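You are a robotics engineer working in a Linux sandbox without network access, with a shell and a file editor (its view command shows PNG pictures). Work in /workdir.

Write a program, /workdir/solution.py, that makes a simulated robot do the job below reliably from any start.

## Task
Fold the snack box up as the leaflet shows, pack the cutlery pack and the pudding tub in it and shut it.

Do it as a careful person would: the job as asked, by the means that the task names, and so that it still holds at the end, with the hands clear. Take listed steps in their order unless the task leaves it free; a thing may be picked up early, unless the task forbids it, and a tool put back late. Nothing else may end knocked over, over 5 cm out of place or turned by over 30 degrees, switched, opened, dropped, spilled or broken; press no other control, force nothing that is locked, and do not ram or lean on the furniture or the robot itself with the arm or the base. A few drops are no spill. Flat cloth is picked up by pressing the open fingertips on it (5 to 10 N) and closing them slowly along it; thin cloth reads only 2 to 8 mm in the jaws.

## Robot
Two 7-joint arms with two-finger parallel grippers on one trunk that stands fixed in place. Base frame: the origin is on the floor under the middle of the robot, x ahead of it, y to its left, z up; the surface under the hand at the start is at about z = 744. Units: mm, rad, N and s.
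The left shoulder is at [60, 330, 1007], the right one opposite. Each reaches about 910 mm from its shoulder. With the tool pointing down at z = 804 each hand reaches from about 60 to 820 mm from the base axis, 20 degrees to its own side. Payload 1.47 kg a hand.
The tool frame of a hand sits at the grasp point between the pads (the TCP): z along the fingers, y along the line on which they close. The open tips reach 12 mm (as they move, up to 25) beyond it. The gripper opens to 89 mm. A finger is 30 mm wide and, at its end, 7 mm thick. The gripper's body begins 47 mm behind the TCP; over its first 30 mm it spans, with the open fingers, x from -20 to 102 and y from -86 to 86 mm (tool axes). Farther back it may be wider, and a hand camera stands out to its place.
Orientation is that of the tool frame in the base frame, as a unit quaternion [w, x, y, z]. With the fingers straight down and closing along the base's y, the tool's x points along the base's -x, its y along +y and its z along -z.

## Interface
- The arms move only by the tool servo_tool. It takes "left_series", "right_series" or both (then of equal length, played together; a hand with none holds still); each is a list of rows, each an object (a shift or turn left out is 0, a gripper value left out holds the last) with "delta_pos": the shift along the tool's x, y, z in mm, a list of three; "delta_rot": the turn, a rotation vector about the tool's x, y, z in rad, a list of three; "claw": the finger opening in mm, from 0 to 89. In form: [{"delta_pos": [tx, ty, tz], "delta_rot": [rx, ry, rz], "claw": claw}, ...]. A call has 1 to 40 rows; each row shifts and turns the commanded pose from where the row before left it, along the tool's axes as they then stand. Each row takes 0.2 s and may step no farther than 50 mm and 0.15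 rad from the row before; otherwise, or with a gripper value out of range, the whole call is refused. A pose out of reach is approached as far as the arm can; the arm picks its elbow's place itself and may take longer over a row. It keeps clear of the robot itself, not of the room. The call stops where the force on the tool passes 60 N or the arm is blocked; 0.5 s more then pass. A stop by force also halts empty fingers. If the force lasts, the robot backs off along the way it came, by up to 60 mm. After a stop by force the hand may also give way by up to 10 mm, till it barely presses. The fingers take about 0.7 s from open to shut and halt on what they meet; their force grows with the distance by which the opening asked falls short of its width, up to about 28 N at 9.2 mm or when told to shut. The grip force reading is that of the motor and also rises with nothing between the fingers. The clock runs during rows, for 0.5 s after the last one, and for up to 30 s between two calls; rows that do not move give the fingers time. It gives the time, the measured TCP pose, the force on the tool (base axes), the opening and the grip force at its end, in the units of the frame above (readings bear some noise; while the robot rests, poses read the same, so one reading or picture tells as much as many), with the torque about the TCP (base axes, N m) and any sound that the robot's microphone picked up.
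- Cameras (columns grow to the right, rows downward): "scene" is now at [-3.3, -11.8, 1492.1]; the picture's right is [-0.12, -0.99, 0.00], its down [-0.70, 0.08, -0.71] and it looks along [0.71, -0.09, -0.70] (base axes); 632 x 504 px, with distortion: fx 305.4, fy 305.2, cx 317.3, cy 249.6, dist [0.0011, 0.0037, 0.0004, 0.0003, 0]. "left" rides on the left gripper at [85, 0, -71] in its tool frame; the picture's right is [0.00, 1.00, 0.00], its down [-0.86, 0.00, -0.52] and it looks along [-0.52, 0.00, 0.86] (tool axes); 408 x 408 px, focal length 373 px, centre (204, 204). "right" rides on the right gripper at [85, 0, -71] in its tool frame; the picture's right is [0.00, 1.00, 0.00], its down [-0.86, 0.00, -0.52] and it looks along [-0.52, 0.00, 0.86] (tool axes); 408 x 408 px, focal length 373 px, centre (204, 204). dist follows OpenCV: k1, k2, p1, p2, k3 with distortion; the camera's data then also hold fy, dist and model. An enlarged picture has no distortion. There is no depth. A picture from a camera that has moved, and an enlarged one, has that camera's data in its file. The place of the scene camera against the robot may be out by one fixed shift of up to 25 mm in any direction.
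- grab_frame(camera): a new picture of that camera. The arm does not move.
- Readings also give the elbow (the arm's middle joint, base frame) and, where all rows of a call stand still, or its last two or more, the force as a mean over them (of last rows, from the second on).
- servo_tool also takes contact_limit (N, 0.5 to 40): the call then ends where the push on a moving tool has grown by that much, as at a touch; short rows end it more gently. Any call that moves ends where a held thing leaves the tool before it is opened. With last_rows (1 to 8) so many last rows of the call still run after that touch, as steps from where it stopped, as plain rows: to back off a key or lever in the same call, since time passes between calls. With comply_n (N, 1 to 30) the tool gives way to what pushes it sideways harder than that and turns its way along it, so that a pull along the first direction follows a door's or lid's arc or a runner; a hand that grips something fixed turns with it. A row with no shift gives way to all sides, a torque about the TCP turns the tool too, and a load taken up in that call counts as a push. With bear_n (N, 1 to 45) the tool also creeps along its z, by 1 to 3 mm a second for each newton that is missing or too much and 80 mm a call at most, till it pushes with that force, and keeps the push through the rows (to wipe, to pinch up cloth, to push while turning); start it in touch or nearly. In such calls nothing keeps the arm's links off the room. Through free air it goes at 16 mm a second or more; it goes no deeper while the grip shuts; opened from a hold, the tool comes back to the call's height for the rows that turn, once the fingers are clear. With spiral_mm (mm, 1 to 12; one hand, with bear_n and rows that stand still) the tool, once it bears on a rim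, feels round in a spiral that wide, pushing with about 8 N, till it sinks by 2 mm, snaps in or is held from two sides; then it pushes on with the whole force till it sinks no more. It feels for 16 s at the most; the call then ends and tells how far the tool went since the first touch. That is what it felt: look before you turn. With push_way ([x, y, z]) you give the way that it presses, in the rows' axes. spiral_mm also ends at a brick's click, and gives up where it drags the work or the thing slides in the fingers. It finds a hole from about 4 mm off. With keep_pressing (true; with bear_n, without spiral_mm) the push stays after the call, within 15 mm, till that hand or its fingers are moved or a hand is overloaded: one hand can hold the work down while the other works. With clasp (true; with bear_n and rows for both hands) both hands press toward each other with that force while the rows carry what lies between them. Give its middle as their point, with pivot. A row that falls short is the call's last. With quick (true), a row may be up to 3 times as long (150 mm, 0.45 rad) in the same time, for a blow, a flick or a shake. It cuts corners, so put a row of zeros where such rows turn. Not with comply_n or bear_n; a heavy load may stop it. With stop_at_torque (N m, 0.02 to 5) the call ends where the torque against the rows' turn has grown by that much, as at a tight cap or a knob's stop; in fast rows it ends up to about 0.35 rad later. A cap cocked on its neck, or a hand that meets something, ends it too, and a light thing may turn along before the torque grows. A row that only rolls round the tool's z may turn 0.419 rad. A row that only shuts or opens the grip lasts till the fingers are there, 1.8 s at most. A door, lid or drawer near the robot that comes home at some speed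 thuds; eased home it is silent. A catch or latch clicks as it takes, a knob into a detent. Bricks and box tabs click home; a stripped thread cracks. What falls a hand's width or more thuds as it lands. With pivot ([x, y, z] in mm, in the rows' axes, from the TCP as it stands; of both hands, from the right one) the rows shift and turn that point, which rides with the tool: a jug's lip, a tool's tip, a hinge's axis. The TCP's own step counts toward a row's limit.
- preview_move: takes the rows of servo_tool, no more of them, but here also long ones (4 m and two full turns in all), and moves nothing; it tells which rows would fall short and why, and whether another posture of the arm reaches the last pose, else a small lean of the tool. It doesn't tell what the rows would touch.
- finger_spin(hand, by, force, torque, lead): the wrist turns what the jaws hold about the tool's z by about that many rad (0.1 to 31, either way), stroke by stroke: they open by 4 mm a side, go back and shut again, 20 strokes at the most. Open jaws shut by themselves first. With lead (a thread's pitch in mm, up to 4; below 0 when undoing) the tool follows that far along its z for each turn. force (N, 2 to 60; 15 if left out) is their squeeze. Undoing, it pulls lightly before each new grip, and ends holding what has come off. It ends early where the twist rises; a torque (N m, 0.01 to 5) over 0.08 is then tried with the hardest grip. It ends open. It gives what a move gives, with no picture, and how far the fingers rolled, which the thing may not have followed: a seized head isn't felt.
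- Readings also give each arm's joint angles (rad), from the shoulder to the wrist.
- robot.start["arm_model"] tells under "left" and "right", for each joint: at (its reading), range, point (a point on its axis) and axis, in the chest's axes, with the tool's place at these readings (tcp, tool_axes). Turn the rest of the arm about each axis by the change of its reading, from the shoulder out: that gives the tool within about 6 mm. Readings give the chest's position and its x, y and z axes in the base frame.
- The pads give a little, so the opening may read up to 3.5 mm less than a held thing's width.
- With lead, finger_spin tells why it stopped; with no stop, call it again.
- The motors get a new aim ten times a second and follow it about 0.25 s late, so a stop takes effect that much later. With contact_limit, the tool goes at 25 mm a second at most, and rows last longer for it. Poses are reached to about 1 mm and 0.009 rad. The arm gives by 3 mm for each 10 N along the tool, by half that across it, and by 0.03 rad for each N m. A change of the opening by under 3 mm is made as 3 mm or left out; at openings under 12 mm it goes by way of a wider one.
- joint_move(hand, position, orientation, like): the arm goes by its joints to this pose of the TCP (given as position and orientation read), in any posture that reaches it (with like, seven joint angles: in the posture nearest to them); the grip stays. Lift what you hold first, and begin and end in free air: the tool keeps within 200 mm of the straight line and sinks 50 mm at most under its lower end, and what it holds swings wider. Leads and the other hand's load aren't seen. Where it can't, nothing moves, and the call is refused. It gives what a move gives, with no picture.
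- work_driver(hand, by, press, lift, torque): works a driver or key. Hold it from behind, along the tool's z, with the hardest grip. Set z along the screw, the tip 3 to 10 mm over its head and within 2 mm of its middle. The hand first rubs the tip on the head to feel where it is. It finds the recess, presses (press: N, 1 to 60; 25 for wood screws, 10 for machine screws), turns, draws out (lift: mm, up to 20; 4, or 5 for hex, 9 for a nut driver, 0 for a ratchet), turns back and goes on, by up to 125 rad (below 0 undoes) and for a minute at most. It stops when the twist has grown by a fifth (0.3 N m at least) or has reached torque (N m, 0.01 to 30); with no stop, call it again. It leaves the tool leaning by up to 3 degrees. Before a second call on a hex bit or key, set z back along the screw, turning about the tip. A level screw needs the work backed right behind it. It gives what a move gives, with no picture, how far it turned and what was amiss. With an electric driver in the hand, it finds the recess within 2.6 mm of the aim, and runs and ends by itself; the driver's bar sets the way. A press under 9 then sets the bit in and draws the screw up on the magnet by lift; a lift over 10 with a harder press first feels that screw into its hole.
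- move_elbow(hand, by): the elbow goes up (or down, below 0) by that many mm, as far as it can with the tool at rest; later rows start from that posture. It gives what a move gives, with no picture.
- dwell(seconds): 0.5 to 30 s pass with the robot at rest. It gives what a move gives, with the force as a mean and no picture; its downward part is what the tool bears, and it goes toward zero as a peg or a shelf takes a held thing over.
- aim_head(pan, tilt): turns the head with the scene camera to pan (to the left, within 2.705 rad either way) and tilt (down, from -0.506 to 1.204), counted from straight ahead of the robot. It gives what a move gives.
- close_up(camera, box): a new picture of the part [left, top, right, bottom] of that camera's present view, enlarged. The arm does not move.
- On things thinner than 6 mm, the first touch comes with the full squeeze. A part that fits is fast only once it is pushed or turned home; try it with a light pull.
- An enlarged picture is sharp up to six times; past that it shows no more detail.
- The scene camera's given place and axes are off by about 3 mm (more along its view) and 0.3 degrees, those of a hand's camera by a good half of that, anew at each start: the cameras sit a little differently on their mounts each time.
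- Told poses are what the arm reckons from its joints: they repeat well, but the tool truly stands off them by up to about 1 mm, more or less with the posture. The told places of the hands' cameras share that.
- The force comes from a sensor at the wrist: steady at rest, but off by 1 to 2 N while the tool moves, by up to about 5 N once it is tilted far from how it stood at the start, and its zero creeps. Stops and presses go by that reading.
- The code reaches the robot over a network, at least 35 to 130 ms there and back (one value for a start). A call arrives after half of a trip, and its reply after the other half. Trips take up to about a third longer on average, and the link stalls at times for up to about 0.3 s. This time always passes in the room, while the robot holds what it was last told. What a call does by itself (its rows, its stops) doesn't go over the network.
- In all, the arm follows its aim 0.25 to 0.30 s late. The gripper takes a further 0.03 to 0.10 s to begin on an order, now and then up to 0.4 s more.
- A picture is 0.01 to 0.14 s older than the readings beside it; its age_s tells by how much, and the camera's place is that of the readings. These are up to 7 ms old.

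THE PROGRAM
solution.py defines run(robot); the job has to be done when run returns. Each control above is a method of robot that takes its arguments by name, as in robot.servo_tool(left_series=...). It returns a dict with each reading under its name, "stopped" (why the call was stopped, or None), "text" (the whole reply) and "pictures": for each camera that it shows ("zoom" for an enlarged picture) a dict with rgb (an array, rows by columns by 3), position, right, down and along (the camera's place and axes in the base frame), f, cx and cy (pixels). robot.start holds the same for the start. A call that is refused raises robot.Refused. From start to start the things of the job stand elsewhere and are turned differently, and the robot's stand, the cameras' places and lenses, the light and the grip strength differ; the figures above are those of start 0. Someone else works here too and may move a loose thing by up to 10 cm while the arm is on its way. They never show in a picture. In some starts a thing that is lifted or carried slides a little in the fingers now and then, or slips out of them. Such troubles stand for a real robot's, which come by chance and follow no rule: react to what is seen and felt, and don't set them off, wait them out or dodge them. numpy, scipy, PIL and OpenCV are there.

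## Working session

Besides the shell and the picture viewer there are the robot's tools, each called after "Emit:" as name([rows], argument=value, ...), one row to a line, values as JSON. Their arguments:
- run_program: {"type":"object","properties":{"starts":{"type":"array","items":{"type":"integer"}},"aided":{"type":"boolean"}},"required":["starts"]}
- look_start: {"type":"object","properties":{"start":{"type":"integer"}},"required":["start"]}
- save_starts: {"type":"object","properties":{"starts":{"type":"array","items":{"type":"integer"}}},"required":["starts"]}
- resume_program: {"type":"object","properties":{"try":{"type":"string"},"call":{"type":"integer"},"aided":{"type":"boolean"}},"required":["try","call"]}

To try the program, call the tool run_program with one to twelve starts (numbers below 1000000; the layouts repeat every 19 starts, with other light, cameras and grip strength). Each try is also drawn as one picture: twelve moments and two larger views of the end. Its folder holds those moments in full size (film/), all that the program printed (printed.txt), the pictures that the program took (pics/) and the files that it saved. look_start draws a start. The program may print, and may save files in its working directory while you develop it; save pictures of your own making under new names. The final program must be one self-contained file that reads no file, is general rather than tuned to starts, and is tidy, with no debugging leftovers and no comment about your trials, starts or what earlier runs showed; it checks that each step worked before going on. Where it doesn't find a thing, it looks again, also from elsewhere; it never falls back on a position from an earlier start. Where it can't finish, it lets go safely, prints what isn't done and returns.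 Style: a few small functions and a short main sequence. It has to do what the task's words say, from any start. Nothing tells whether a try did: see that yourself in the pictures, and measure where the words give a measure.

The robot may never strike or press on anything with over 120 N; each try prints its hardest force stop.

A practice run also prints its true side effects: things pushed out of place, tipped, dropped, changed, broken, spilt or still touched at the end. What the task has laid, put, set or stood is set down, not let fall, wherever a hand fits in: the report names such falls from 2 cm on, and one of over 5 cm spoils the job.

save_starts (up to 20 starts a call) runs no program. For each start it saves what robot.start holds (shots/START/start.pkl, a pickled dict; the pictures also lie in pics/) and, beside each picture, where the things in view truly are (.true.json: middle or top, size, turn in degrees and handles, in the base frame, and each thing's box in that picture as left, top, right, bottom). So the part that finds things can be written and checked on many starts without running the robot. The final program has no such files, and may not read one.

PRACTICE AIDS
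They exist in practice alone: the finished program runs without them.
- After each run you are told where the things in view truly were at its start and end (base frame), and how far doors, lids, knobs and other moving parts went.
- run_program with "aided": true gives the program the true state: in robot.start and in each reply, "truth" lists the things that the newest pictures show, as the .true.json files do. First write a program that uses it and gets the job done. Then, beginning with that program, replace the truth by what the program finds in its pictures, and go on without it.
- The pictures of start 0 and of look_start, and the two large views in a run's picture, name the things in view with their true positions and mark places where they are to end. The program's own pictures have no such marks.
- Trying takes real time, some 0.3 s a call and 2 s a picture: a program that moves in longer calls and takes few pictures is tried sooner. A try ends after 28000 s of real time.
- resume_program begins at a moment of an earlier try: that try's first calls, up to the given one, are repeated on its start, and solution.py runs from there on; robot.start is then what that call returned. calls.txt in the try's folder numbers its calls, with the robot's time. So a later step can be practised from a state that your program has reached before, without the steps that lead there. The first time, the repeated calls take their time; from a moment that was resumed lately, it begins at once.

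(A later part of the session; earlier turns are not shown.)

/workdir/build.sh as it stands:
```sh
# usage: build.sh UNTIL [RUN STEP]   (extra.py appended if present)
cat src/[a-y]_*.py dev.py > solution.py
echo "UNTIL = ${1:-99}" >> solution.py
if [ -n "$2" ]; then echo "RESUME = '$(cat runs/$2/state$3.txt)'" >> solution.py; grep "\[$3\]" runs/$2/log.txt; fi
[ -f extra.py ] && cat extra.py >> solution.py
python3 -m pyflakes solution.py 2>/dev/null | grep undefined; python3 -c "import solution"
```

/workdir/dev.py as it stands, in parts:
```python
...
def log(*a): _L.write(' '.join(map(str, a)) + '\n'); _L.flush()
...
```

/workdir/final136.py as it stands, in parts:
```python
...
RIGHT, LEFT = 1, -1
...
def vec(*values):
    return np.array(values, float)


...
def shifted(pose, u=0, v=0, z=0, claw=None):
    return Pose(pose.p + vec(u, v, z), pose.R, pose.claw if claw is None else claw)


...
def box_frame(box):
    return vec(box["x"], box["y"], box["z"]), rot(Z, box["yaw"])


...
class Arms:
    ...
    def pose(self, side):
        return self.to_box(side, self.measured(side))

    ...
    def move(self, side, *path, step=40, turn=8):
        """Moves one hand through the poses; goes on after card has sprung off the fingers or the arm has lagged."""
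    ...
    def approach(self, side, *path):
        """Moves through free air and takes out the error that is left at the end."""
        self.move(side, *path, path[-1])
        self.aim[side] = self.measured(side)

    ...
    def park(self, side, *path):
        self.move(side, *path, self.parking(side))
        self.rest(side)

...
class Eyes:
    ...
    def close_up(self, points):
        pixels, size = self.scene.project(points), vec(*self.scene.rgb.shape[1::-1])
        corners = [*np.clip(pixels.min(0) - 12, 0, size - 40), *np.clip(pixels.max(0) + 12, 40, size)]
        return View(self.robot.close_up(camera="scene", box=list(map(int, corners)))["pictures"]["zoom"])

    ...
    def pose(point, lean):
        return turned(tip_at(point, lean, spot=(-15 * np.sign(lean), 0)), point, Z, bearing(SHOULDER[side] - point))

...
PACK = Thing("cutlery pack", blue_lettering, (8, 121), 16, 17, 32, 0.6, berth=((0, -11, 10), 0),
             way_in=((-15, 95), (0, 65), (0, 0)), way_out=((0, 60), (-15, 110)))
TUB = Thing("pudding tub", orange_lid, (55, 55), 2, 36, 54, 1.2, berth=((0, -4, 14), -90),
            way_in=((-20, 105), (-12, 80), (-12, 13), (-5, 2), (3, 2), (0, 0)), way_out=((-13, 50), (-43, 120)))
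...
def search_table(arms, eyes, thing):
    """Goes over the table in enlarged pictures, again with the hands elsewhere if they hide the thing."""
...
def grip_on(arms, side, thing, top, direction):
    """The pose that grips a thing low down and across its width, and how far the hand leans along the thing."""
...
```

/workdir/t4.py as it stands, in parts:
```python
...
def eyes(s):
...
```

Emit:
run_program(starts=[212,218,39,109,96,98], aided=true)

```text
start 212: the program ran to its end; ended at 380 s after 171 calls; force stops 0; side effects: snack pudding is still touched; picture: runs/139_start212/film.png
truly, at the start (base frame, mm): snack box middle [547.0, -224.0, 734.0], turned -104.0 degrees; cutlery pack middle [583.0, 107.0, 750.0], turned -34.0 degrees; snack box inside top [551.0, -225.0, 735.0], turned -104.0 degrees; pudding tub middle [720.0, 110.0, 759.0], turned -122.0 degrees; snack box right front ear middle [432.0, -324.0, 734.0], turned to -0.0 degrees (shut 90.0, open 0.0); snack box right outer wall middle [516.0, -352.0, 734.0], turned to -0.0 degrees (shut 90.0, open 0.0); snack box right wall top middle [508.0, -385.0, 734.0], turned to -0.0 degrees (shut 90.0, open 0.0); snack box front wall middle [461.0, -203.0, 734.0], turned to 0.0 degrees (shut 90.0, open 0.0); snack box right inner wall middle [500.0, -416.0, 734.0], turned to 0.0 degrees (shut 90.0, open 0.0); white kitchen board middle [634.0, 123.0, 737.0], turned -122.0 degrees; snack box left front ear middle [492.0, -82.0, 734.0], turned to -0.0 degrees (shut 90.0, open 0.0); snack box left inner wall middle [595.0, -32.0, 734.0], turned to 0.0 degrees (shut 90.0, open 0.0); snack box left wall top middle [587.0, -64.0, 734.0], turned to 0.0 degrees (shut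 90.0, open 0.0); snack box right back ear middle [603.0, -366.0, 734.0], turned to 0.0 degrees (shut 90.0, open 0.0); snack box left outer wall middle [579.0, -96.0, 734.0], turned to -0.0 degrees (shut 90.0, open 0.0); snack box back wall middle [634.0, -245.0, 734.0], turned to -0.0 degrees (shut 90.0, open 0.0)
truly, at the end (base frame, mm): snack box middle [548.0, -223.0, 735.0], turned -104.0 degrees; cutlery pack middle [583.0, 107.0, 750.0], turned -34.0 degrees; snack box inside top [552.0, -224.0, 736.0], turned -104.0 degrees; pudding tub middle [699.0, 117.0, 759.0], turned -82.0 degrees; white kitchen board middle [633.0, 123.0, 737.0], turned -122.0 degrees; snack box left inner wall middle [596.0, -31.0, 735.0], turned to -0.0 degrees (shut 90.0, open 0.0); snack box left wall top middle [588.0, -63.0, 735.0], turned to -0.0 degrees (shut 90.0, open 0.0); snack box left back ear middle [663.0, -124.0, 735.0], turned to 0.0 degrees (shut 90.0, open 0.0); snack box left outer wall middle [580.0, -95.0, 735.0], turned to -0.0 degrees (shut 90.0, open 0.0); snack box left lid wing middle [750.0, -154.0, 735.0], turned to 0.0 degrees (shut 90.0, open 0.0); snack box left front ear middle [493.0, -82.0, 735.0], turned to 0.0 degrees (shut 90.0, open 0.0); snack box back wall middle [635.0, -245.0, 735.0], turned to -0.0 degrees (shut 90.0, open 0.0); snack box lid middle [721.0, -266.0, 734.0], turned to 0.0 degrees (shut 90.0, open 0.0); cream fork middle [638.0, 100.0, 386.0], turned -6.0 degrees; cream spoon middle [625.0, 46.0, 386.0], turned -9.0 degrees; snack box front wall middle [462.0, -202.0, 735.0], turned to 0.0 degrees (shut 90.0, open 0.0)
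truly, parts that move: snack box right front ear turns from 90 (shut) to 0 (open) degrees: -0 at the start, -0 to -0 on the way, 0 at the end; snack box right outer wall turns from 90 (shut) to 0 (open) degrees: -0 at the start, -0 to -0 on the way, 0 at the end; snack box right wall top turns from 90 (shut) to 0 (open) degrees: -0 at the start, -0 to -0 on the way, -0 at the end; snack box front wall turns from 90 (shut) to 0 (open) degrees: 0 at the start, 0 to 0 on the way, 0 at the end; snack box right inner wall turns from 90 (shut) to 0 (open) degrees: 0 at the start, 0 to 0 on the way, -0 at the end; snack box left front ear turns from 90 (shut) to 0 (open) degrees: -0 at the start, -0 to -0 on the way, 0 at the end; snack box left inner wall turns from 90 (shut) to 0 (open) degrees: 0 at the start, 0 to 0 on the way, -0 at the end; snack box left wall top turns from 90 (shut) to 0 (open) degrees: 0 at the start, 0 to 0 on the way, -0 at the end

start 218: the program ran to its end; ended at 305 s after 153 calls; force stops 0; side effects: snack pudding broken; picture: runs/139_start218/film.png
truly, at the start (base frame, mm): snack box middle [439.0, -170.0, 742.0], turned -31.0 degrees; cutlery pack middle [537.0, 278.0, 758.0], turned 154.0 degrees; snack box inside top [441.0, -166.0, 743.0], turned -31.0 degrees; pudding tub middle [401.0, 256.0, 767.0], turned 66.0 degrees; snack box right inner wall middle [609.0, -271.0, 742.0], turned to 0.0 degrees (shut 90.0, open 0.0); snack box right wall top middle [581.0, -254.0, 742.0], turned to -0.0 degrees (shut 90.0, open 0.0); snack box right outer wall middle [553.0, -237.0, 742.0], turned to -0.0 degrees (shut 90.0, open 0.0); snack box right front ear middle [501.0, -309.0, 742.0], turned to -0.0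 degrees (shut 90.0, open 0.0); snack box right back ear middle [591.0, -158.0, 742.0], turned to 0.0 degrees (shut 90.0, open 0.0); snack box front wall middle [393.0, -247.0, 742.0], turned to 0.0 degrees (shut 90.0, open 0.0); white kitchen board middle [489.0, 255.0, 745.0], turned 66.0 degrees; snack box back wall middle [485.0, -93.0, 742.0], turned to -0.0 degrees (shut 90.0, open 0.0); snack box right lid wing middle [630.0, -75.0, 742.0], turned to 0.0 degrees (shut 90.0, open 0.0); snack box left lid wing middle [431.0, 44.0, 742.0], turned to 0.0 degrees (shut 90.0, open 0.0); snack box tuck flap middle [574.0, 56.0, 742.0], turned to -0.0 degrees (shut 90.0, open 0.0); snack box lid middle [530.0, -17.0, 742.0], turned to 0.0 degrees (shut 90.0, open 0.0)
truly, at the end (base frame, mm): snack box middle [439.0, -170.0, 742.0], turned -31.0 degrees; cutlery pack middle [537.0, 278.0, 758.0], turned 154.0 degrees; snack box inside top [441.0, -166.0, 743.0], turned -31.0 degrees; pudding tub middle [403.0, 250.0, 767.0], turned 117.0 degrees; white kitchen board middle [488.0, 255.0, 745.0], turned 66.0 degrees; snack box left lid wing middle [431.0, 44.0, 742.0], turned to 0.0 degrees (shut 90.0, open 0.0); snack box tuck flap middle [574.0, 56.0, 742.0], turned to 0.0 degrees (shut 90.0, open 0.0); snack box left back ear middle [377.0, -31.0, 742.0], turned to 0.0 degrees (shut 90.0, open 0.0); snack box lid middle [530.0, -17.0, 742.0], turned to 0.0 degrees (shut 90.0, open 0.0); snack box left inner wall middle [269.0, -69.0, 742.0], turned to -0.0 degrees (shut 90.0, open 0.0); snack box left wall top middle [297.0, -85.0, 742.0], turned to -0.0 degrees (shut 90.0, open 0.0); snack box back wall middle [485.0, -93.0, 742.0], turned to -0.0 degrees (shut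 90.0, open 0.0); snack box front wall middle [394.0, -246.0, 742.0], turned to 0.0 degrees (shut 90.0, open 0.0); snack box left outer wall middle [326.0, -102.0, 742.0], turned to 0.0 degrees (shut 90.0, open 0.0); snack box right front ear middle [501.0, -309.0, 742.0], turned to 0.0 degrees (shut 90.0, open 0.0); snack box right lid wing middle [630.0, -75.0, 742.0], turned to 0.0 degrees (shut 90.0, open 0.0)
truly, parts that move: snack box right inner wall turns from 90 (shut) to 0 (open) degrees: 0 at the start, 0 to 0 on the way, -0 at the end; snack box right wall top turns from 90 (shut) to 0 (open) degrees: -0 at the start, -0 to -0 on the way, -0 at the end; snack box right outer wall turns from 90 (shut) to 0 (open) degrees: -0 at the start, -0 to -0 on the way, 0 at the end; snack box right front ear turns from 90 (shut) to 0 (open) degrees: -0 at the start, -0 to -0 on the way, 0 at the end; snack box right back ear turns from 90 (shut) to 0 (open) degrees: 0 at the start, 0 to 0 on the way, 0 at the end; snack box front wall turns from 90 (shut) to 0 (open) degrees: 0 at the start, 0 to 0 on the way, 0 at the end; snack box back wall turns from 90 (shut) to 0 (open) degrees: -0 at the start, -0 to -0 on the way, -0 at the end; snack box right lid wing turns from 90 (shut) to 0 (open) degrees: 0 at the start, 0 to 0 on the way, 0 at the end

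start 39: the program ran to its end; ended at 373 s after 173 calls; force stops 0; side effects: none; picture: runs/139_start39/film.png
truly, at the start (base frame, mm): snack box middle [440.0, -171.0, 742.0], turned -68.0 degrees; cutlery pack middle [669.0, 250.0, 757.0], turned -121.0 degrees; snack box inside top [443.0, -169.0, 743.0], turned -68.0 degrees; pudding tub middle [679.0, 113.0, 767.0], turned 151.0 degrees; snack box front wall middle [357.0, -204.0, 742.0], turned to 0.0 degrees (shut 90.0, open 0.0); snack box back wall middle [523.0, -138.0, 742.0], turned to -0.0 degrees (shut 90.0, open 0.0); snack box right outer wall middle [488.0, -294.0, 742.0], turned to -0.0 degrees (shut 90.0, open 0.0); snack box right front ear middle [404.0, -319.0, 742.0], turned to -0.0 degrees (shut 90.0, open 0.0); snack box left outer wall middle [391.0, -48.0, 742.0], turned to -0.0 degrees (shut 90.0, open 0.0); snack box left front ear middle [312.0, -88.0, 742.0], turned to -0.0 degrees (shut 90.0, open 0.0); snack box right back ear middle [567.0, -254.0, 742.0], turned to 0.0 degrees (shut 90.0, open 0.0); snack box right wall top middle [501.0, -324.0, 742.0], turned to -0.0 degrees (shut 90.0, open 0.0); snack box left back ear middle [475.0, -23.0, 742.0], turned to 0.0 degrees (shut 90.0, open 0.0); snack box left wall top middle [379.0, -17.0, 742.0], turned to -0.0 degrees (shut 90.0, open 0.0); snack box right inner wall middle [513.0, -355.0, 742.0], turned to 0.0 degrees (shut 90.0, open 0.0); snack box lid middle [605.0, -105.0, 742.0], turned to -0.0 degrees (shut 90.0, open 0.0)
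truly, at the end (base frame, mm): snack box middle [440.0, -171.0, 742.0], turned -68.0 degrees; cutlery pack middle [669.0, 250.0, 757.0], turned -121.0 degrees; snack box inside top [444.0, -169.0, 743.0], turned -68.0 degrees; pudding tub middle [668.0, 117.0, 767.0], turned -120.0 degrees; white kitchen board middle [687.0, 200.0, 745.0], turned 151.0 degrees; snack box left lid wing middle [564.0, 4.0, 742.0], turned to 0.0 degrees (shut 90.0, open 0.0); snack box tuck flap middle [685.0, -73.0, 742.0], turned to -0.0 degrees (shut 90.0, open 0.0); snack box lid middle [606.0, -105.0, 742.0], turned to 0.0 degrees (shut 90.0, open 0.0); snack box left back ear middle [476.0, -22.0, 742.0], turned to 0.0 degrees (shut 90.0, open 0.0); snack box back wall middle [524.0, -137.0, 742.0], turned to -0.0 degrees (shut 90.0, open 0.0); snack box left wall top middle [379.0, -17.0, 742.0], turned to -0.0 degrees (shut 90.0, open 0.0); snack box left inner wall middle [367.0, 13.0, 742.0], turned to -0.0 degrees (shut 90.0, open 0.0); snack box left outer wall middle [392.0, -48.0, 742.0], turned to 0.0 degrees (shut 90.0, open 0.0); snack box right lid wing middle [650.0, -212.0, 742.0], turned to 0.0 degrees (shut 90.0, open 0.0); snack box right back ear middle [568.0, -254.0, 742.0], turned to 0.0 degrees (shut 90.0, open 0.0); cream spoon middle [597.0, 175.0, 394.0], turned -13.0 degrees
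truly, parts that move: snack box front wall turns from 90 (shut) to 0 (open) degrees: 0 at the start, 0 to 0 on the way, 0 at the end; snack box back wall turns from 90 (shut) to 0 (open) degrees: -0 at the start, -0 to -0 on the way, -0 at the end; snack box right outer wall turns from 90 (shut) to 0 (open) degrees: -0 at the start, -0 to -0 on the way, 0 at the end; snack box right front ear turns from 90 (shut) to 0 (open) degrees: -0 at the start, -0 to -0 on the way, 0 at the end; snack box left outer wall turns from 90 (shut) to 0 (open) degrees: -0 at the start, -0 to -0 on the way, 0 at the end; snack box left front ear turns from 90 (shut) to 0 (open) degrees: -0 at the start, -0 to -0 on the way, 0 at the end; snack box right back ear turns from 90 (shut) to 0 (open) degrees: 0 at the start, 0 to 0 on the way, 0 at the end; snack box right wall top turns from 90 (shut) to 0 (open) degrees: -0 at the start, -0 to -0 on the way, -0 at the end

start 109: the program ran to its end; ended at 432 s after 212 calls; force stops 0; side effects: snack pudding is still touched; picture: runs/139_start109/film.png
truly, at the start (base frame, mm): snack box middle [593.0, -206.0, 749.0], turned -66.0 degrees; cutlery pack middle [722.0, 286.0, 764.0], turned 115.0 degrees; snack box inside top [597.0, -204.0, 750.0], turned -66.0 degrees; pudding tub middle [603.0, 354.0, 774.0], turned 27.0 degrees; snack box left front ear middle [462.0, -128.0, 749.0], turned to -0.0 degrees (shut 90.0, open 0.0); snack box front wall middle [511.0, -242.0, 749.0], turned to 0.0 degrees (shut 90.0, open 0.0); snack box left outer wall middle [539.0, -85.0, 749.0], turned to -0.0 degrees (shut 90.0, open 0.0); snack box left wall top middle [525.0, -55.0, 749.0], turned to 0.0 degrees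 (shut 90.0, open 0.0); snack box left inner wall middle [512.0, -25.0, 749.0], turned to 0.0 degrees (shut 90.0, open 0.0); snack box right front ear middle [564.0, -355.0, 749.0], turned to -0.0 degrees (shut 90.0, open 0.0); snack box right outer wall middle [647.0, -326.0, 749.0], turned to -0.0 degrees (shut 90.0, open 0.0); snack box left back ear middle [622.0, -56.0, 749.0], turned to 0.0 degrees (shut 90.0, open 0.0); snack box back wall middle [675.0, -169.0, 749.0], turned to -0.0 degrees (shut 90.0, open 0.0); white kitchen board middle [671.0, 299.0, 752.0], turned 27.0 degrees; snack box right wall top middle [661.0, -356.0, 749.0], turned to -0.0 degrees (shut 90.0, open 0.0); snack box right inner wall middle [674.0, -386.0, 749.0], turned to 0.0 degrees (shut 90.0, open 0.0)
truly, at the end (base frame, mm): snack box middle [594.0, -205.0, 749.0], turned -66.0 degrees; cutlery pack middle [722.0, 286.0, 764.0], turned 115.0 degrees; snack box inside top [597.0, -204.0, 750.0], turned -66.0 degrees; pudding tub middle [590.0, 352.0, 775.0], turned -9.0 degrees; white kitchen board middle [671.0, 299.0, 752.0], turned 27.0 degrees; snack box right front ear middle [565.0, -355.0, 749.0], turned to 0.0 degrees (shut 90.0, open 0.0); snack box front wall middle [512.0, -242.0, 749.0], turned to 0.0 degrees (shut 90.0, open 0.0); snack box right outer wall middle [648.0, -326.0, 749.0], turned to 0.0 degrees (shut 90.0, open 0.0); snack box right wall top middle [662.0, -356.0, 749.0], turned to -0.0 degrees (shut 90.0, open 0.0); snack box right inner wall middle [675.0, -386.0, 749.0], turned to -0.0 degrees (shut 90.0, open 0.0); snack box left inner wall middle [513.0, -25.0, 749.0], turned to -0.0 degrees (shut 90.0, open 0.0); snack box left lid wing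 middle [710.0, -26.0, 749.0], turned to 0.0 degrees (shut 90.0, open 0.0); cream fork middle [554.0, 293.0, 401.0], turned 12.0 degrees; cream spoon middle [558.0, 238.0, 401.0], turned 9.0 degrees; snack box left back ear middle [623.0, -56.0, 749.0], turned to 0.0 degrees (shut 90.0, open 0.0); snack box left wall top middle [526.0, -54.0, 749.0], turned to -0.0 degrees (shut 90.0, open 0.0)
truly, parts that move: snack box left front ear turns from 90 (shut) to 0 (open) degrees: -0 at the start, -0 to -0 on the way, 0 at the end; snack box front wall turns from 90 (shut) to 0 (open) degrees: 0 at the start, 0 to 0 on the way, 0 at the end; snack box left outer wall turns from 90 (shut) to 0 (open) degrees: -0 at the start, -0 to -0 on the way, 0 at the end; snack box left wall top turns from 90 (shut) to 0 (open) degrees: 0 at the start, 0 to 0 on the way, -0 at the end; snack box left inner wall turns from 90 (shut) to 0 (open) degrees: 0 at the start, 0 to 0 on the way, -0 at the end; snack box right front ear turns from 90 (shut) to 0 (open) degrees: -0 at the start, -0 to -0 on the way, 0 at the end; snack box right outer wall turns from 90 (shut) to 0 (open) degrees: -0 at the start, -0 to -0 on the way, 0 at the end; snack box left back ear turns from 90 (shut) to 0 (open) degrees: 0 at the start, 0 to 0 on the way, 0 at the end

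start 96: the program ran to its end; ended at 431 s after 195 calls; force stops 0; side effects: none; picture: runs/139_start96/film.png
truly, at the start (base frame, mm): snack box middle [440.0, -171.0, 742.0], turned -68.0 degrees; cutlery pack middle [669.0, 250.0, 757.0], turned -121.0 degrees; snack box inside top [443.0, -169.0, 743.0], turned -68.0 degrees; pudding tub middle [679.0, 113.0, 767.0], turned 151.0 degrees; snack box front wall middle [357.0, -204.0, 742.0], turned to 0.0 degrees (shut 90.0, open 0.0); snack box right front ear middle [404.0, -319.0, 742.0], turned to -0.0 degrees (shut 90.0, open 0.0); snack box right outer wall middle [488.0, -294.0, 742.0], turned to -0.0 degrees (shut 90.0, open 0.0); snack box back wall middle [523.0, -138.0, 742.0], turned to -0.0 degrees (shut 90.0, open 0.0); snack box right wall top middle [501.0, -324.0, 742.0], turned to -0.0 degrees (shut 90.0, open 0.0); snack box left front ear middle [312.0, -88.0, 742.0], turned to -0.0 degrees (shut 90.0, open 0.0); snack box right back ear middle [567.0, -254.0, 742.0], turned to 0.0 degrees (shut 90.0, open 0.0); snack box left outer wall middle [391.0, -48.0, 742.0], turned to -0.0 degrees (shut 90.0, open 0.0); snack box right inner wall middle [513.0, -355.0, 742.0], turned to 0.0 degrees (shut 90.0, open 0.0); snack box left wall top middle [379.0, -17.0, 742.0], turned to -0.0 degrees (shut 90.0, open 0.0); snack box left back ear middle [475.0, -23.0, 742.0], turned to 0.0 degrees (shut 90.0, open 0.0); snack box lid middle [605.0, -105.0, 742.0], turned to -0.0 degrees (shut 90.0, open 0.0)
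truly, at the end (base frame, mm): snack box middle [440.0, -171.0, 742.0], turned -68.0 degrees; cutlery pack middle [669.0, 250.0, 757.0], turned -121.0 degrees; snack box inside top [444.0, -169.0, 743.0], turned -68.0 degrees; pudding tub middle [644.0, 123.0, 767.0], turned 137.0 degrees; white kitchen board middle [687.0, 200.0, 745.0], turned 151.0 degrees; snack box left lid wing middle [564.0, 3.0, 742.0], turned to 0.0 degrees (shut 90.0, open 0.0); snack box tuck flap middle [684.0, -74.0, 742.0], turned to 0.0 degrees (shut 90.0, open 0.0); snack box lid middle [605.0, -105.0, 742.0], turned to -0.0 degrees (shut 90.0, open 0.0); snack box left back ear middle [476.0, -23.0, 742.0], turned to 0.0 degrees (shut 90.0, open 0.0); snack box back wall middle [523.0, -138.0, 742.0], turned to -0.0 degrees (shut 90.0, open 0.0); snack box left wall top middle [379.0, -17.0, 742.0], turned to -0.0 degrees (shut 90.0, open 0.0); snack box left inner wall middle [367.0, 13.0, 742.0], turned to -0.0 degrees (shut 90.0, open 0.0); snack box left outer wall middle [391.0, -48.0, 742.0], turned to 0.0 degrees (shut 90.0, open 0.0); snack box right lid wing middle [649.0, -212.0, 742.0], turned to 0.0 degrees (shut 90.0, open 0.0); snack box right back ear middle [568.0, -254.0, 742.0], turned to 0.0 degrees (shut 90.0, open 0.0); cream spoon middle [597.0, 175.0, 394.0], turned -13.0 degrees
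truly, parts that move: snack box front wall turns from 90 (shut) to 0 (open) degrees: 0 at the start, 0 to 0 on the way, 0 at the end; snack box right front ear turns from 90 (shut) to 0 (open) degrees: -0 at the start, -0 to -0 on the way, 0 at the end; snack box right outer wall turns from 90 (shut) to 0 (open) degrees: -0 at the start, -0 to -0 on the way, 0 at the end; snack box back wall turns from 90 (shut) to 0 (open) degrees: -0 at the start, -0 to -0 on the way, -0 at the end; snack box right wall top turns from 90 (shut) to 0 (open) degrees: -0 at the start, -0 to -0 on the way, -0 at the end; snack box left front ear turns from 90 (shut) to 0 (open) degrees: -0 at the start, -0 to -0 on the way, 0 at the end; snack box right back ear turns from 90 (shut) to 0 (open) degrees: 0 at the start, 0 to 0 on the way, 0 at the end; snack box left outer wall turns from 90 (shut) to 0 (open) degrees: -0 at the start, -0 to -0 on the way, 0 at the end

start 98: the program ran to its end; ended at 432 s after 193 calls; force stops 0; side effects: snack pudding is still touched; picture: runs/139_start98/film.png
truly, at the start (base frame, mm): snack box middle [547.0, -224.0, 734.0], turned -104.0 degrees; cutlery pack middle [583.0, 107.0, 750.0], turned -34.0 degrees; snack box inside top [551.0, -225.0, 735.0], turned -104.0 degrees; pudding tub middle [720.0, 110.0, 759.0], turned -122.0 degrees; snack box right outer wall middle [516.0, -352.0, 734.0], turned to -0.0 degrees (shut 90.0, open 0.0); snack box front wall middle [461.0, -203.0, 734.0], turned to 0.0 degrees (shut 90.0, open 0.0); snack box back wall middle [634.0, -245.0, 734.0], turned to -0.0 degrees (shut 90.0, open 0.0); snack box right front ear middle [432.0, -324.0, 734.0], turned to -0.0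 degrees (shut 90.0, open 0.0); snack box right wall top middle [508.0, -385.0, 734.0], turned to -0.0 degrees (shut 90.0, open 0.0); snack box right back ear middle [603.0, -366.0, 734.0], turned to 0.0 degrees (shut 90.0, open 0.0); snack box right inner wall middle [500.0, -416.0, 734.0], turned to 0.0 degrees (shut 90.0, open 0.0); snack box left outer wall middle [579.0, -96.0, 734.0], turned to -0.0 degrees (shut 90.0, open 0.0); snack box left front ear middle [492.0, -82.0, 734.0], turned to -0.0 degrees (shut 90.0, open 0.0); snack box lid middle [720.0, -267.0, 734.0], turned to 0.0 degrees (shut 90.0, open 0.0); snack box left back ear middle [662.0, -124.0, 734.0], turned to 0.0 degrees (shut 90.0, open 0.0); snack box right lid wing middle [694.0, -379.0, 734.0], turned to 0.0 degrees (shut 90.0, open 0.0)
truly, at the end (base frame, mm): snack box middle [548.0, -224.0, 735.0], turned -104.0 degrees; cutlery pack middle [583.0, 107.0, 750.0], turned -34.0 degrees; snack box inside top [552.0, -225.0, 736.0], turned -104.0 degrees; pudding tub middle [703.0, 115.0, 759.0], turned -73.0 degrees; white kitchen board middle [633.0, 123.0, 737.0], turned -122.0 degrees; snack box left inner wall middle [595.0, -31.0, 735.0], turned to -0.0 degrees (shut 90.0, open 0.0); snack box left wall top middle [587.0, -63.0, 735.0], turned to -0.0 degrees (shut 90.0, open 0.0); snack box left back ear middle [663.0, -124.0, 735.0], turned to 0.0 degrees (shut 90.0, open 0.0); snack box left outer wall middle [579.0, -96.0, 735.0], turned to 0.0 degrees (shut 90.0, open 0.0); snack box left lid wing middle [750.0, -154.0, 735.0], turned to 0.0 degrees (shut 90.0, open 0.0); snack box left front ear middle [492.0, -82.0, 735.0], turned to 0.0 degrees (shut 90.0, open 0.0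); snack box back wall middle [635.0, -245.0, 735.0], turned to -0.0 degrees (shut 90.0, open 0.0); snack box lid middle [721.0, -266.0, 734.0], turned to 0.0 degrees (shut 90.0, open 0.0); cream fork middle [638.0, 100.0, 386.0], turned -6.0 degrees; cream spoon middle [625.0, 46.0, 386.0], turned -9.0 degrees; snack box front wall middle [461.0, -203.0, 735.0], turned to 0.0 degrees (shut 90.0, open 0.0)
truly, parts that move: snack box right outer wall turns from 90 (shut) to 0 (open) degrees: -0 at the start, -0 to -0 on the way, -0 at the end; snack box front wall turns from 90 (shut) to 0 (open) degrees: 0 at the start, 0 to 0 on the way, 0 at the end; snack box back wall turns from 90 (shut) to 0 (open) degrees: -0 at the start, -0 to -0 on the way, -0 at the end; snack box right front ear turns from 90 (shut) to 0 (open) degrees: -0 at the start, -0 to -0 on the way, 0 at the end; snack box right wall top turns from 90 (shut) to 0 (open) degrees: -0 at the start, -0 to -0 on the way, -0 at the end; snack box right back ear turns from 90 (shut) to 0 (open) degrees: 0 at the start, 0 to 0 on the way, 0 at the end; snack box right inner wall turns from 90 (shut) to 0 (open) degrees: 0 at the start, 0 to 0 on the way, -0 at the end; snack box left outer wall turns from 90 (shut) to 0 (open) degrees: -0 at the start, -0 to -0 on the way, 0 at the end
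```

```bash
cd /workdir && for d in runs/139_*; do echo $d; grep '^R\|!!' $d/log.txt; done
```

```text
runs/139_start109
R  |56.4>56.7/0.1 u0 |56.2>55.6/0.0 u0 |56.0>55.6/0.1 u0 |55.8>55.6/0.1 u0 |55.6>55.6/0.1 u0 |55.4>55.2/0.3 u0 |55.2>54.8/0.0 u0 |55.0>54.8/0.1 u0 |54.8>54.4/0.4 u12 |54.6>54.4/0.1 u2 |54.4>54.4/0.1 u1 |54.2>54.0/0.6 u15 |54.0>54.4/0.4 u10 |53.8>54.0/1.2 u15 |53.6>54.0/0.4 u15 |53.4>54.0/1.8 u15 |53.2>54.0/0.8 u15 |53.0>54.0/2.0 u15 |52.8>53.5/2.5 u14 |52.6>53.5/2.6 u14 |52.4>53.5/2.7 u14
runs/139_start212
R  |56.4>56.8/0.1 u0 |56.2>55.4/0.1 u0 |56.0>55.4/0.0 u0 |55.8>55.4/0.0 u0 |55.6>56.1/0.0 u0 |55.4>54.8/0.0 u0 |55.2>54.8/0.0 u0 |55.0>54.8/0.0 u0 |54.8>54.8/0.1 u0 |54.6>54.8/0.0 u0 |54.4>54.8/0.0 u0 |54.2>54.1/0.5 u0 |54.0>54.1/0.7 u14 |53.8>54.5/0.4 u2 |53.6>53.5/0.5 u16 |53.4>54.1/0.3 u6 |53.2>53.1/0.9 u13 |53.0>52.5/0.1 u0
runs/139_start218
R  |56.4>56.5/0.1 u0 |56.2>56.5/0.0 u0 |56.0>56.5/0.1 u0 |55.8>55.2/0.0 u0 |55.6>55.2/0.1 u0 |55.4>55.5/0.1 u0 |55.2>55.5/0.1 u0 |55.0>54.8/0.5 u14 |54.8>54.8/0.5 u14 |54.6>54.8/0.5 u14 |54.4>54.5/1.0 u14 |54.2>54.8/0.4 u14 |54.0>54.0/1.3 u14 |53.8>54.0/0.1 u0
runs/139_start39
R  |56.4>55.9/0.1 u0 |56.2>55.9/0.0 u0 |56.0>55.9/0.1 u0 |55.8>55.9/0.1 u0 |55.6>55.7/0.0 u0 |55.4>55.7/0.1 u0 |55.2>54.7/0.2 u0 |55.0>54.7/0.1 u0 |54.8>55.2/0.1 u0 |54.6>54.7/1.0 u15 |54.4>54.7/0.8 u15 |54.2>54.7/0.8 u14 |54.0>54.5/1.7 u14 |53.8>54.5/2.3 u13 |53.6>54.5/2.4 u15 |53.4>54.5/2.6 u14 |53.2>53.3/1.0 u13 |53.0>53.3/0.4 u0
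runs/139_start96
R  |56.4>60.9/2.6 u0 |56.2>56.5/0.0 u0 |56.0>56.1/0.0 u0 |55.8>56.1/0.1 u0 |55.6>55.2/0.0 u0 |55.4>55.2/0.1 u0 |55.2>55.2/0.1 u0 |55.0>55.2/0.0 u0 |54.8>55.2/0.0 u0 |54.6>54.0/0.1 u0 |54.4>54.0/0.0 u0 |54.2>54.4/0.0 u0 |54.0>53.5/0.1 u0 |53.8>53.5/0.1 u0 |53.6>53.5/0.0 u0 |53.4>53.5/0.1 u0 |53.2>52.7/0.1 u0 |53.0>52.7/0.1 u0 |52.8>52.7/0.0 u0 |52.6>52.5/0.1 u0 |52.4>52.5/0.1 u0
runs/139_start98
R  |56.4>56.6/0.1 u0 |56.2>56.6/0.0 u0 |56.0>56.2/0.0 u0 |55.8>56.2/0.0 u0 |55.6>55.4/0.1 u0 |55.4>55.4/0.1 u0 |55.2>55.0/0.0 u0 |55.0>55.4/0.0 u0 |54.8>55.4/0.1 u0 |54.6>55.0/0.5 u15 |54.4>55.0/0.7 u0 |54.2>54.2/0.0 u0 |54.0>54.2/0.8 u15 |53.8>54.2/0.6 u16 |53.6>53.8/1.3 u15 |53.4>53.8/1.8 u15 |53.2>53.4/2.5 u15 |53.0>53.4/2.6 u15 |52.8>53.4/2.6 u15 |52.6>53.4/2.7 u15 |52.4>53.4/2.5 u15
```

```bash
cd /workdir && grep -A17 '^def griptest' runs/119_start39/solution.py | tail -9 | cut -c1-220; grep -A17 '^def griptest' runs/120_start39/solution.py | tail -10 | cut -c1-220;  grep -H '^pudding tub' runs/120_*/log.txt | sed 's/runs.//;s/.log.txt//' | cut -c1-260; awk '$1>=337 && $1<=362 {printf "%s%s ", $2, substr($4,1,1)}' runs/137_start212/calls.txt
```

```text
            top=vec(*T['centre'][:2],found[0][2]); z0=T['centre'][2]
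            grip, pitch = grip_on(arms, side, thing, top, T['yaw']); wide = thing.width + 25
            arms.approach(side, shifted(grip, z=100, claw=wide),shifted(grip, z=45, claw=wide)); arms.move(side, shifted(grip, claw=wide),step=8)
            arms.grip(side,ask); o+=' | %.1f: %.1f/%.1fN'%(ask,arms.pose(side).claw,arms.reading(side,'grasp_force'))
            if arms.readings.get('heard'): o+=' CRACK'
            arms.move(side,shifted(grip,z=45,claw=ask),step=15); arms.move(side,shifted(grip,z=45,v=50,claw=ask),shifted(grip,z=45,claw=ask),step=25); eyes.picture('left'); T=arms.robot.T.get(thing.name)
            o+=' %.1f up%s'%(arms.pose(side).claw,T and round(T['centre'][2]-z0))
            arms.move(side,shifted(grip,z=.5,claw=ask),step=10); arms.grip(side,wide)
        arms.move(side,shifted(grip,z=150,claw=wide)); arms.grip(side,asks[2]); o+=' empty %.1f/%.1fN'%(arms.pose(side).claw,arms.reading(side,'grasp_force')); log(o)
            eyes.close_up(found[0]+60*vec(X,Y,-X,-Y)); T=arms.robot.T[thing.name]
            top=vec(*T['centre'][:2],found[0][2]); z0=T['centre'][2]
            grip, pitch = grip_on(arms, side, thing, top, T['yaw']); wide = thing.width + 32
            arms.approach(side, shifted(grip, z=100, claw=wide),shifted(grip, z=45, claw=wide)); arms.move(side, shifted(grip, claw=wide),step=8)
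            arms.grip(side,ask); o+=' | %g: %.1f/%.0f'%(ask,arms.pose(side).claw,arms.reading(side,'grasp_force'))
            if arms.readings.get('heard'): o+=' CRACK'
            arms.move(side,shifted(grip,z=45,claw=ask),step=15); arms.move(side,shifted(grip,z=45,v=50,claw=ask),shifted(grip,z=45,claw=ask),step=25); eyes.picture('left'); T=arms.robot.T.get(thing.name)
            o+=' %.1f/%.0f u%s'%(arms.pose(side).claw,arms.reading(side,'grasp_force'),T and round(T['centre'][2]-z0))
            arms.move(side,shifted(grip,z=.5,claw=ask),step=10); arms.grip(side,wide)
        arms.move(side,shifted(grip,z=150,claw=wide)); arms.grip(side,asks[2]); o+=' empty %.1f/%.1fN'%(arms.pose(side).claw,arms.reading(side,'grasp_force')); log(o)
120_start15:pudding tub | 49.1: 52.1/10 52.1/10 u44 | 49: 52.1/10 52.1/10 u44 | 48: 51.1/11 51.1/11 u43 | 48: 51.1/11 51.1/11 u44 | 47: 50.4/12 50.4/11 u44 | 47: 50.4/10 50.4/10 u43 | 45: 49.2/14 48.7/12 u43 | 0: 39.1/24 CRACK 34.8/23 u43 | 50.5: 50.4/0 50.4/0
120_start39:pudding tub | 49.1: 52.8/12 52.8/11 u45 | 49: 52.3/12 52.3/12 u45 | 48: 52.1/14 52.1/14 u44 | 48: 52.1/15 52.1/15 u45 | 47: 51.6/15 51.6/15 u44 | 47: 51.6/15 51.6/15 u44 | 45: 49.9/16 49.9/15 u44 | 0: 45.1/28 CRACK 43.9/23 u43 | 50.5: 49.9/0 49.9/0
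120_start52:pudding tub | 49.1: 50.8/6 50.8/6 u44 | 49: 50.8/6 50.8/6 u44 | 48: 49.6/5 CRACK 49.6/4 u44 | 48: 49.3/6 49.3/5 u45 | 47: 48.4/5 48.4/5 u44 | 47: 48.4/6 48.4/6 u44 | 45: 47.7/8 47.1/8 u45 | 0: 31.9/20 25.1/26 u43 | 50.5: 49.9/0 49.9/0 u0 | 50.5: 49
120_start63:pudding tub | 49.1: 54.1/16 54.1/16 u44 | 49: 54.1/17 54.1/17 u45 | 48: 53.8/24 53.8/23 u45 | 48: 54.1/22 54.1/21 u45 | 47: 53.8/26 53.8/26 u44 | 47: 53.8/26 53.8/26 u44 | 45: 53.8/26 53.8/27 u44 | 0: 53.8/27 53.8/28 u44 | 50.5: 54.4/13 54.4/13 u45
761.5s 763.3s 764.5s 765.8s 767.4s 768.5s 769.8s 771.1s 772.3s 773.6s 774.9s 776.4s 777.6d 778.7d 779.8d 780.9s 782.2s 783.3d 784.4d 785.5d 786.6s 787.7d 788.9d 790.0d 791.2s 792.4d 
```

```bash
cd /workdir && cat > extra.py <<'EOF'
BACK = 3.1
def griptest(arms, eyes):
    arms.frame = box_frame({**eyes.box,'yaw':-95}); side=LEFT
    for thing, top_ask in ((TUB, 55.6), (PACK, 32.6)):
        found = search_table(arms, eyes, thing); arms.park(side)
        eyes.close_up(found[0]+60*vec(X,Y,-X,-Y)); T=arms.robot.T[thing.name]
        top=vec(*T['centre'][:2],found[0][2]); z0=T['centre'][2]
        grip, pitch = grip_on(arms, side, thing, top, T['yaw']); wide = thing.width + 32
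        arms.approach(side, shifted(grip, z=100, claw=wide),shifted(grip, z=45, claw=wide)); arms.move(side, shifted(grip, claw=wide),step=8)
        o=''; felt=lost=0
        for c in (14, 9): arms.grip(side, top_ask + c)
        for ask in np.arange(top_ask,top_ask-5.7,-.2):
            arms.grip(side, ask + BACK); arms.grip(side, ask)
            c=' CRACK' if arms.readings.get('heard') else ''
            f=squeeze(arms,side); w=arms.pose(side).claw
            o+=' |%.1f>%.1f/%.1f%s'%(ask,w,f,c)
            felt+=f>.4; lost=(lost+1)*(f<.25)
            if felt>1 and lost>2: break
        log('R',o); arms.grip(side, wide); arms.move(side,shifted(grip,z=150,claw=wide))
squeeze=_sq
STEPS=STEPS[:2]+(('g',griptest),)
EOF
sh build.sh
```

```text
(no output)
```

Emit:
run_program(starts=[212,218,52], aided=true)

```text
start 212: the program ran to its end; ended at 226 s after 176 calls; force stops 0; side effects: none; picture: runs/140_start212/film.png
truly, at the start (base frame, mm): snack box middle [547.0, -224.0, 734.0], turned -104.0 degrees; cutlery pack middle [583.0, 107.0, 750.0], turned -34.0 degrees; snack box inside top [551.0, -225.0, 735.0], turned -104.0 degrees; pudding tub middle [720.0, 110.0, 759.0], turned -122.0 degrees; snack box right front ear middle [432.0, -324.0, 734.0], turned to -0.0 degrees (shut 90.0, open 0.0); snack box right outer wall middle [516.0, -352.0, 734.0], turned to -0.0 degrees (shut 90.0, open 0.0); snack box right wall top middle [508.0, -385.0, 734.0], turned to -0.0 degrees (shut 90.0, open 0.0); snack box front wall middle [461.0, -203.0, 734.0], turned to 0.0 degrees (shut 90.0, open 0.0); snack box right inner wall middle [500.0, -416.0, 734.0], turned to 0.0 degrees (shut 90.0, open 0.0); white kitchen board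 middle [634.0, 123.0, 737.0], turned -122.0 degrees; snack box left front ear middle [492.0, -82.0, 734.0], turned to -0.0 degrees (shut 90.0, open 0.0); snack box left inner wall middle [595.0, -32.0, 734.0], turned to 0.0 degrees (shut 90.0, open 0.0); snack box left wall top middle [587.0, -64.0, 734.0], turned to 0.0 degrees (shut 90.0, open 0.0); snack box right back ear middle [603.0, -366.0, 734.0], turned to 0.0 degrees (shut 90.0, open 0.0); snack box left outer wall middle [579.0, -96.0, 734.0], turned to -0.0 degrees (shut 90.0, open 0.0); snack box back wall middle [634.0, -245.0, 734.0], turned to -0.0 degrees (shut 90.0, open 0.0)
truly, at the end (base frame, mm): snack box middle [548.0, -224.0, 735.0], turned -104.0 degrees; cutlery pack middle [582.0, 107.0, 750.0], turned -34.0 degrees; snack box inside top [552.0, -225.0, 736.0], turned -104.0 degrees; pudding tub middle [721.0, 110.0, 759.0], turned -122.0 degrees; white kitchen board middle [634.0, 123.0, 737.0], turned -122.0 degrees; snack box left inner wall middle [595.0, -31.0, 735.0], turned to -0.0 degrees (shut 90.0, open 0.0); snack box left wall top middle [587.0, -63.0, 735.0], turned to -0.0 degrees (shut 90.0, open 0.0); snack box left outer wall middle [579.0, -96.0, 735.0], turned to 0.0 degrees (shut 90.0, open 0.0); snack box left front ear middle [492.0, -82.0, 735.0], turned to 0.0 degrees (shut 90.0, open 0.0); snack box left back ear middle [663.0, -124.0, 735.0], turned to 0.0 degrees (shut 90.0, open 0.0); snack box left lid wing middle [750.0, -154.0, 735.0], turned to 0.0 degrees (shut 90.0, open 0.0); snack box front wall middle [461.0, -202.0, 735.0], turned to 0.0 degrees (shut 90.0, open 0.0); snack box back wall middle [635.0, -245.0, 735.0], turned to -0.0 degrees (shut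 90.0, open 0.0); snack box right inner wall middle [500.0, -416.0, 735.0], turned to -0.0 degrees (shut 90.0, open 0.0); snack box right front ear middle [433.0, -323.0, 735.0], turned to 0.0 degrees (shut 90.0, open 0.0); snack box lid middle [720.0, -266.0, 735.0], turned to 0.0 degrees (shut 90.0, open 0.0)
truly, parts that move: snack box right front ear turns from 90 (shut) to 0 (open) degrees: -0 at the start, -0 to -0 on the way, 0 at the end; snack box right outer wall turns from 90 (shut) to 0 (open) degrees: -0 at the start, -0 to -0 on the way, 0 at the end; snack box right wall top turns from 90 (shut) to 0 (open) degrees: -0 at the start, -0 to -0 on the way, -0 at the end; snack box front wall turns from 90 (shut) to 0 (open) degrees: 0 at the start, 0 to 0 on the way, 0 at the end; snack box right inner wall turns from 90 (shut) to 0 (open) degrees: 0 at the start, 0 to 0 on the way, -0 at the end; snack box left front ear turns from 90 (shut) to 0 (open) degrees: -0 at the start, -0 to -0 on the way, 0 at the end; snack box left inner wall turns from 90 (shut) to 0 (open) degrees: 0 at the start, 0 to 0 on the way, -0 at the end; snack box left wall top turns from 90 (shut) to 0 (open) degrees: 0 at the start, 0 to 0 on the way, -0 at the end

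start 218: the program ran to its end; ended at 295 s after 269 calls; force stops 0; side effects: none; picture: runs/140_start218/film.png
truly, at the start (base frame, mm): snack box middle [439.0, -170.0, 742.0], turned -31.0 degrees; cutlery pack middle [537.0, 278.0, 758.0], turned 154.0 degrees; snack box inside top [441.0, -166.0, 743.0], turned -31.0 degrees; pudding tub middle [401.0, 256.0, 767.0], turned 66.0 degrees; snack box right inner wall middle [609.0, -271.0, 742.0], turned to 0.0 degrees (shut 90.0, open 0.0); snack box right wall top middle [581.0, -254.0, 742.0], turned to -0.0 degrees (shut 90.0, open 0.0); snack box right outer wall middle [553.0, -237.0, 742.0], turned to -0.0 degrees (shut 90.0, open 0.0); snack box right front ear middle [501.0, -309.0, 742.0], turned to -0.0 degrees (shut 90.0, open 0.0); snack box right back ear middle [591.0, -158.0, 742.0], turned to 0.0 degrees (shut 90.0, open 0.0); snack box front wall middle [393.0, -247.0, 742.0], turned to 0.0 degrees (shut 90.0, open 0.0); white kitchen board middle [489.0, 255.0, 745.0], turned 66.0 degrees; snack box back wall middle [485.0, -93.0, 742.0], turned to -0.0 degrees (shut 90.0, open 0.0); snack box right lid wing middle [630.0, -75.0, 742.0], turned to 0.0 degrees (shut 90.0, open 0.0); snack box left lid wing middle [431.0, 44.0, 742.0], turned to 0.0 degrees (shut 90.0, open 0.0); snack box tuck flap middle [574.0, 56.0, 742.0], turned to -0.0 degrees (shut 90.0, open 0.0); snack box lid middle [530.0, -17.0, 742.0], turned to 0.0 degrees (shut 90.0, open 0.0)
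truly, at the end (base frame, mm): snack box middle [439.0, -170.0, 742.0], turned -31.0 degrees; cutlery pack middle [537.0, 278.0, 758.0], turned 154.0 degrees; snack box inside top [441.0, -166.0, 743.0], turned -31.0 degrees; pudding tub middle [402.0, 256.0, 767.0], turned 66.0 degrees; white kitchen board middle [489.0, 255.0, 745.0], turned 66.0 degrees; snack box tuck flap middle [574.0, 56.0, 742.0], turned to 0.0 degrees (shut 90.0, open 0.0); snack box left lid wing middle [431.0, 44.0, 742.0], turned to 0.0 degrees (shut 90.0, open 0.0); snack box lid middle [530.0, -17.0, 742.0], turned to -0.0 degrees (shut 90.0, open 0.0); snack box front wall middle [394.0, -246.0, 742.0], turned to 0.0 degrees (shut 90.0, open 0.0); snack box right front ear middle [501.0, -309.0, 742.0], turned to 0.0 degrees (shut 90.0, open 0.0); snack box left back ear middle [377.0, -31.0, 742.0], turned to 0.0 degrees (shut 90.0, open 0.0); snack box right outer wall middle [553.0, -237.0, 742.0], turned to 0.0 degrees (shut 90.0, open 0.0); snack box left front ear middle [287.0, -182.0, 742.0], turned to 0.0 degrees (shut 90.0, open 0.0); snack box right wall top middle [581.0, -254.0, 742.0], turned to -0.0 degrees (shut 90.0, open 0.0); snack box right lid wing middle [630.0, -75.0, 742.0], turned to 0.0 degrees (shut 90.0, open 0.0); snack box right inner wall middle [610.0, -271.0, 742.0], turned to -0.0 degrees (shut 90.0, open 0.0)
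truly, parts that move: snack box right inner wall turns from 90 (shut) to 0 (open) degrees: 0 at the start, 0 to 0 on the way, -0 at the end; snack box right wall top turns from 90 (shut) to 0 (open) degrees: -0 at the start, -0 to -0 on the way, -0 at the end; snack box right outer wall turns from 90 (shut) to 0 (open) degrees: -0 at the start, -0 to -0 on the way, 0 at the end; snack box right front ear turns from 90 (shut) to 0 (open) degrees: -0 at the start, -0 to -0 on the way, 0 at the end; snack box right back ear turns from 90 (shut) to 0 (open) degrees: 0 at the start, 0 to 0 on the way, 0 at the end; snack box front wall turns from 90 (shut) to 0 (open) degrees: 0 at the start, 0 to 0 on the way, 0 at the end; snack box back wall turns from 90 (shut) to 0 (open) degrees: -0 at the start, -0 to -0 on the way, 0 at the end; snack box right lid wing turns from 90 (shut) to 0 (open) degrees: 0 at the start, 0 to 0 on the way, 0 at the end

start 52: the program ran to its end; ended at 299 s after 248 calls; force stops 0; side effects: none; picture: runs/140_start52/film.png
truly, at the start (base frame, mm): snack box middle [593.0, -206.0, 749.0], turned -66.0 degrees; cutlery pack middle [722.0, 286.0, 764.0], turned 115.0 degrees; snack box inside top [597.0, -204.0, 750.0], turned -66.0 degrees; pudding tub middle [603.0, 354.0, 774.0], turned 27.0 degrees; snack box left front ear middle [462.0, -128.0, 749.0], turned to -0.0 degrees (shut 90.0, open 0.0); snack box front wall middle [511.0, -242.0, 749.0], turned to 0.0 degrees (shut 90.0, open 0.0); snack box left outer wall middle [539.0, -85.0, 749.0], turned to -0.0 degrees (shut 90.0, open 0.0); snack box left wall top middle [525.0, -55.0, 749.0], turned to 0.0 degrees (shut 90.0, open 0.0); snack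 box left inner wall middle [512.0, -25.0, 749.0], turned to 0.0 degrees (shut 90.0, open 0.0); snack box left back ear middle [622.0, -56.0, 749.0], turned to 0.0 degrees (shut 90.0, open 0.0); snack box right front ear middle [564.0, -355.0, 749.0], turned to -0.0 degrees (shut 90.0, open 0.0); snack box back wall middle [675.0, -169.0, 749.0], turned to -0.0 degrees (shut 90.0, open 0.0); white kitchen board middle [671.0, 299.0, 752.0], turned 27.0 degrees; snack box right outer wall middle [647.0, -326.0, 749.0], turned to -0.0 degrees (shut 90.0, open 0.0); snack box right wall top middle [661.0, -356.0, 749.0], turned to -0.0 degrees (shut 90.0, open 0.0); snack box left lid wing middle [709.0, -26.0, 749.0], turned to 0.0 degrees (shut 90.0, open 0.0)
truly, at the end (base frame, mm): snack box middle [593.0, -205.0, 749.0], turned -66.0 degrees; cutlery pack middle [721.0, 286.0, 764.0], turned 115.0 degrees; snack box inside top [597.0, -203.0, 750.0], turned -66.0 degrees; pudding tub middle [604.0, 354.0, 774.0], turned 27.0 degrees; white kitchen board middle [671.0, 299.0, 752.0], turned 27.0 degrees; snack box left lid wing middle [709.0, -26.0, 749.0], turned to 0.0 degrees (shut 90.0, open 0.0); snack box left back ear middle [622.0, -55.0, 749.0], turned to 0.0 degrees (shut 90.0, open 0.0); snack box left inner wall middle [512.0, -24.0, 749.0], turned to -0.0 degrees (shut 90.0, open 0.0); snack box left wall top middle [525.0, -54.0, 749.0], turned to -0.0 degrees (shut 90.0, open 0.0); snack box tuck flap middle [833.0, -97.0, 749.0], turned to -0.0 degrees (shut 90.0, open 0.0)
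truly, parts that move: snack box left front ear turns from 90 (shut) to 0 (open) degrees: -0 at the start, -0 to -0 on the way, 0 at the end; snack box front wall turns from 90 (shut) to 0 (open) degrees: 0 at the start, 0 to 0 on the way, 0 at the end; snack box left outer wall turns from 90 (shut) to 0 (open) degrees: -0 at the start, -0 to -0 on the way, 0 at the end; snack box left wall top turns from 90 (shut) to 0 (open) degrees: 0 at the start, 0 to 0 on the way, -0 at the end; snack box left inner wall turns from 90 (shut) to 0 (open) degrees: 0 at the start, 0 to 0 on the way, -0 at the end; snack box left back ear turns from 90 (shut) to 0 (open) degrees: 0 at the start, 0 to 0 on the way, 0 at the end; snack box right front ear turns from 90 (shut) to 0 (open) degrees: -0 at the start, -0 to -0 on the way, 0 at the end; snack box back wall turns from 90 (shut) to 0 (open) degrees: -0 at the start, -0 to -0 on the way, -0 at the end
```

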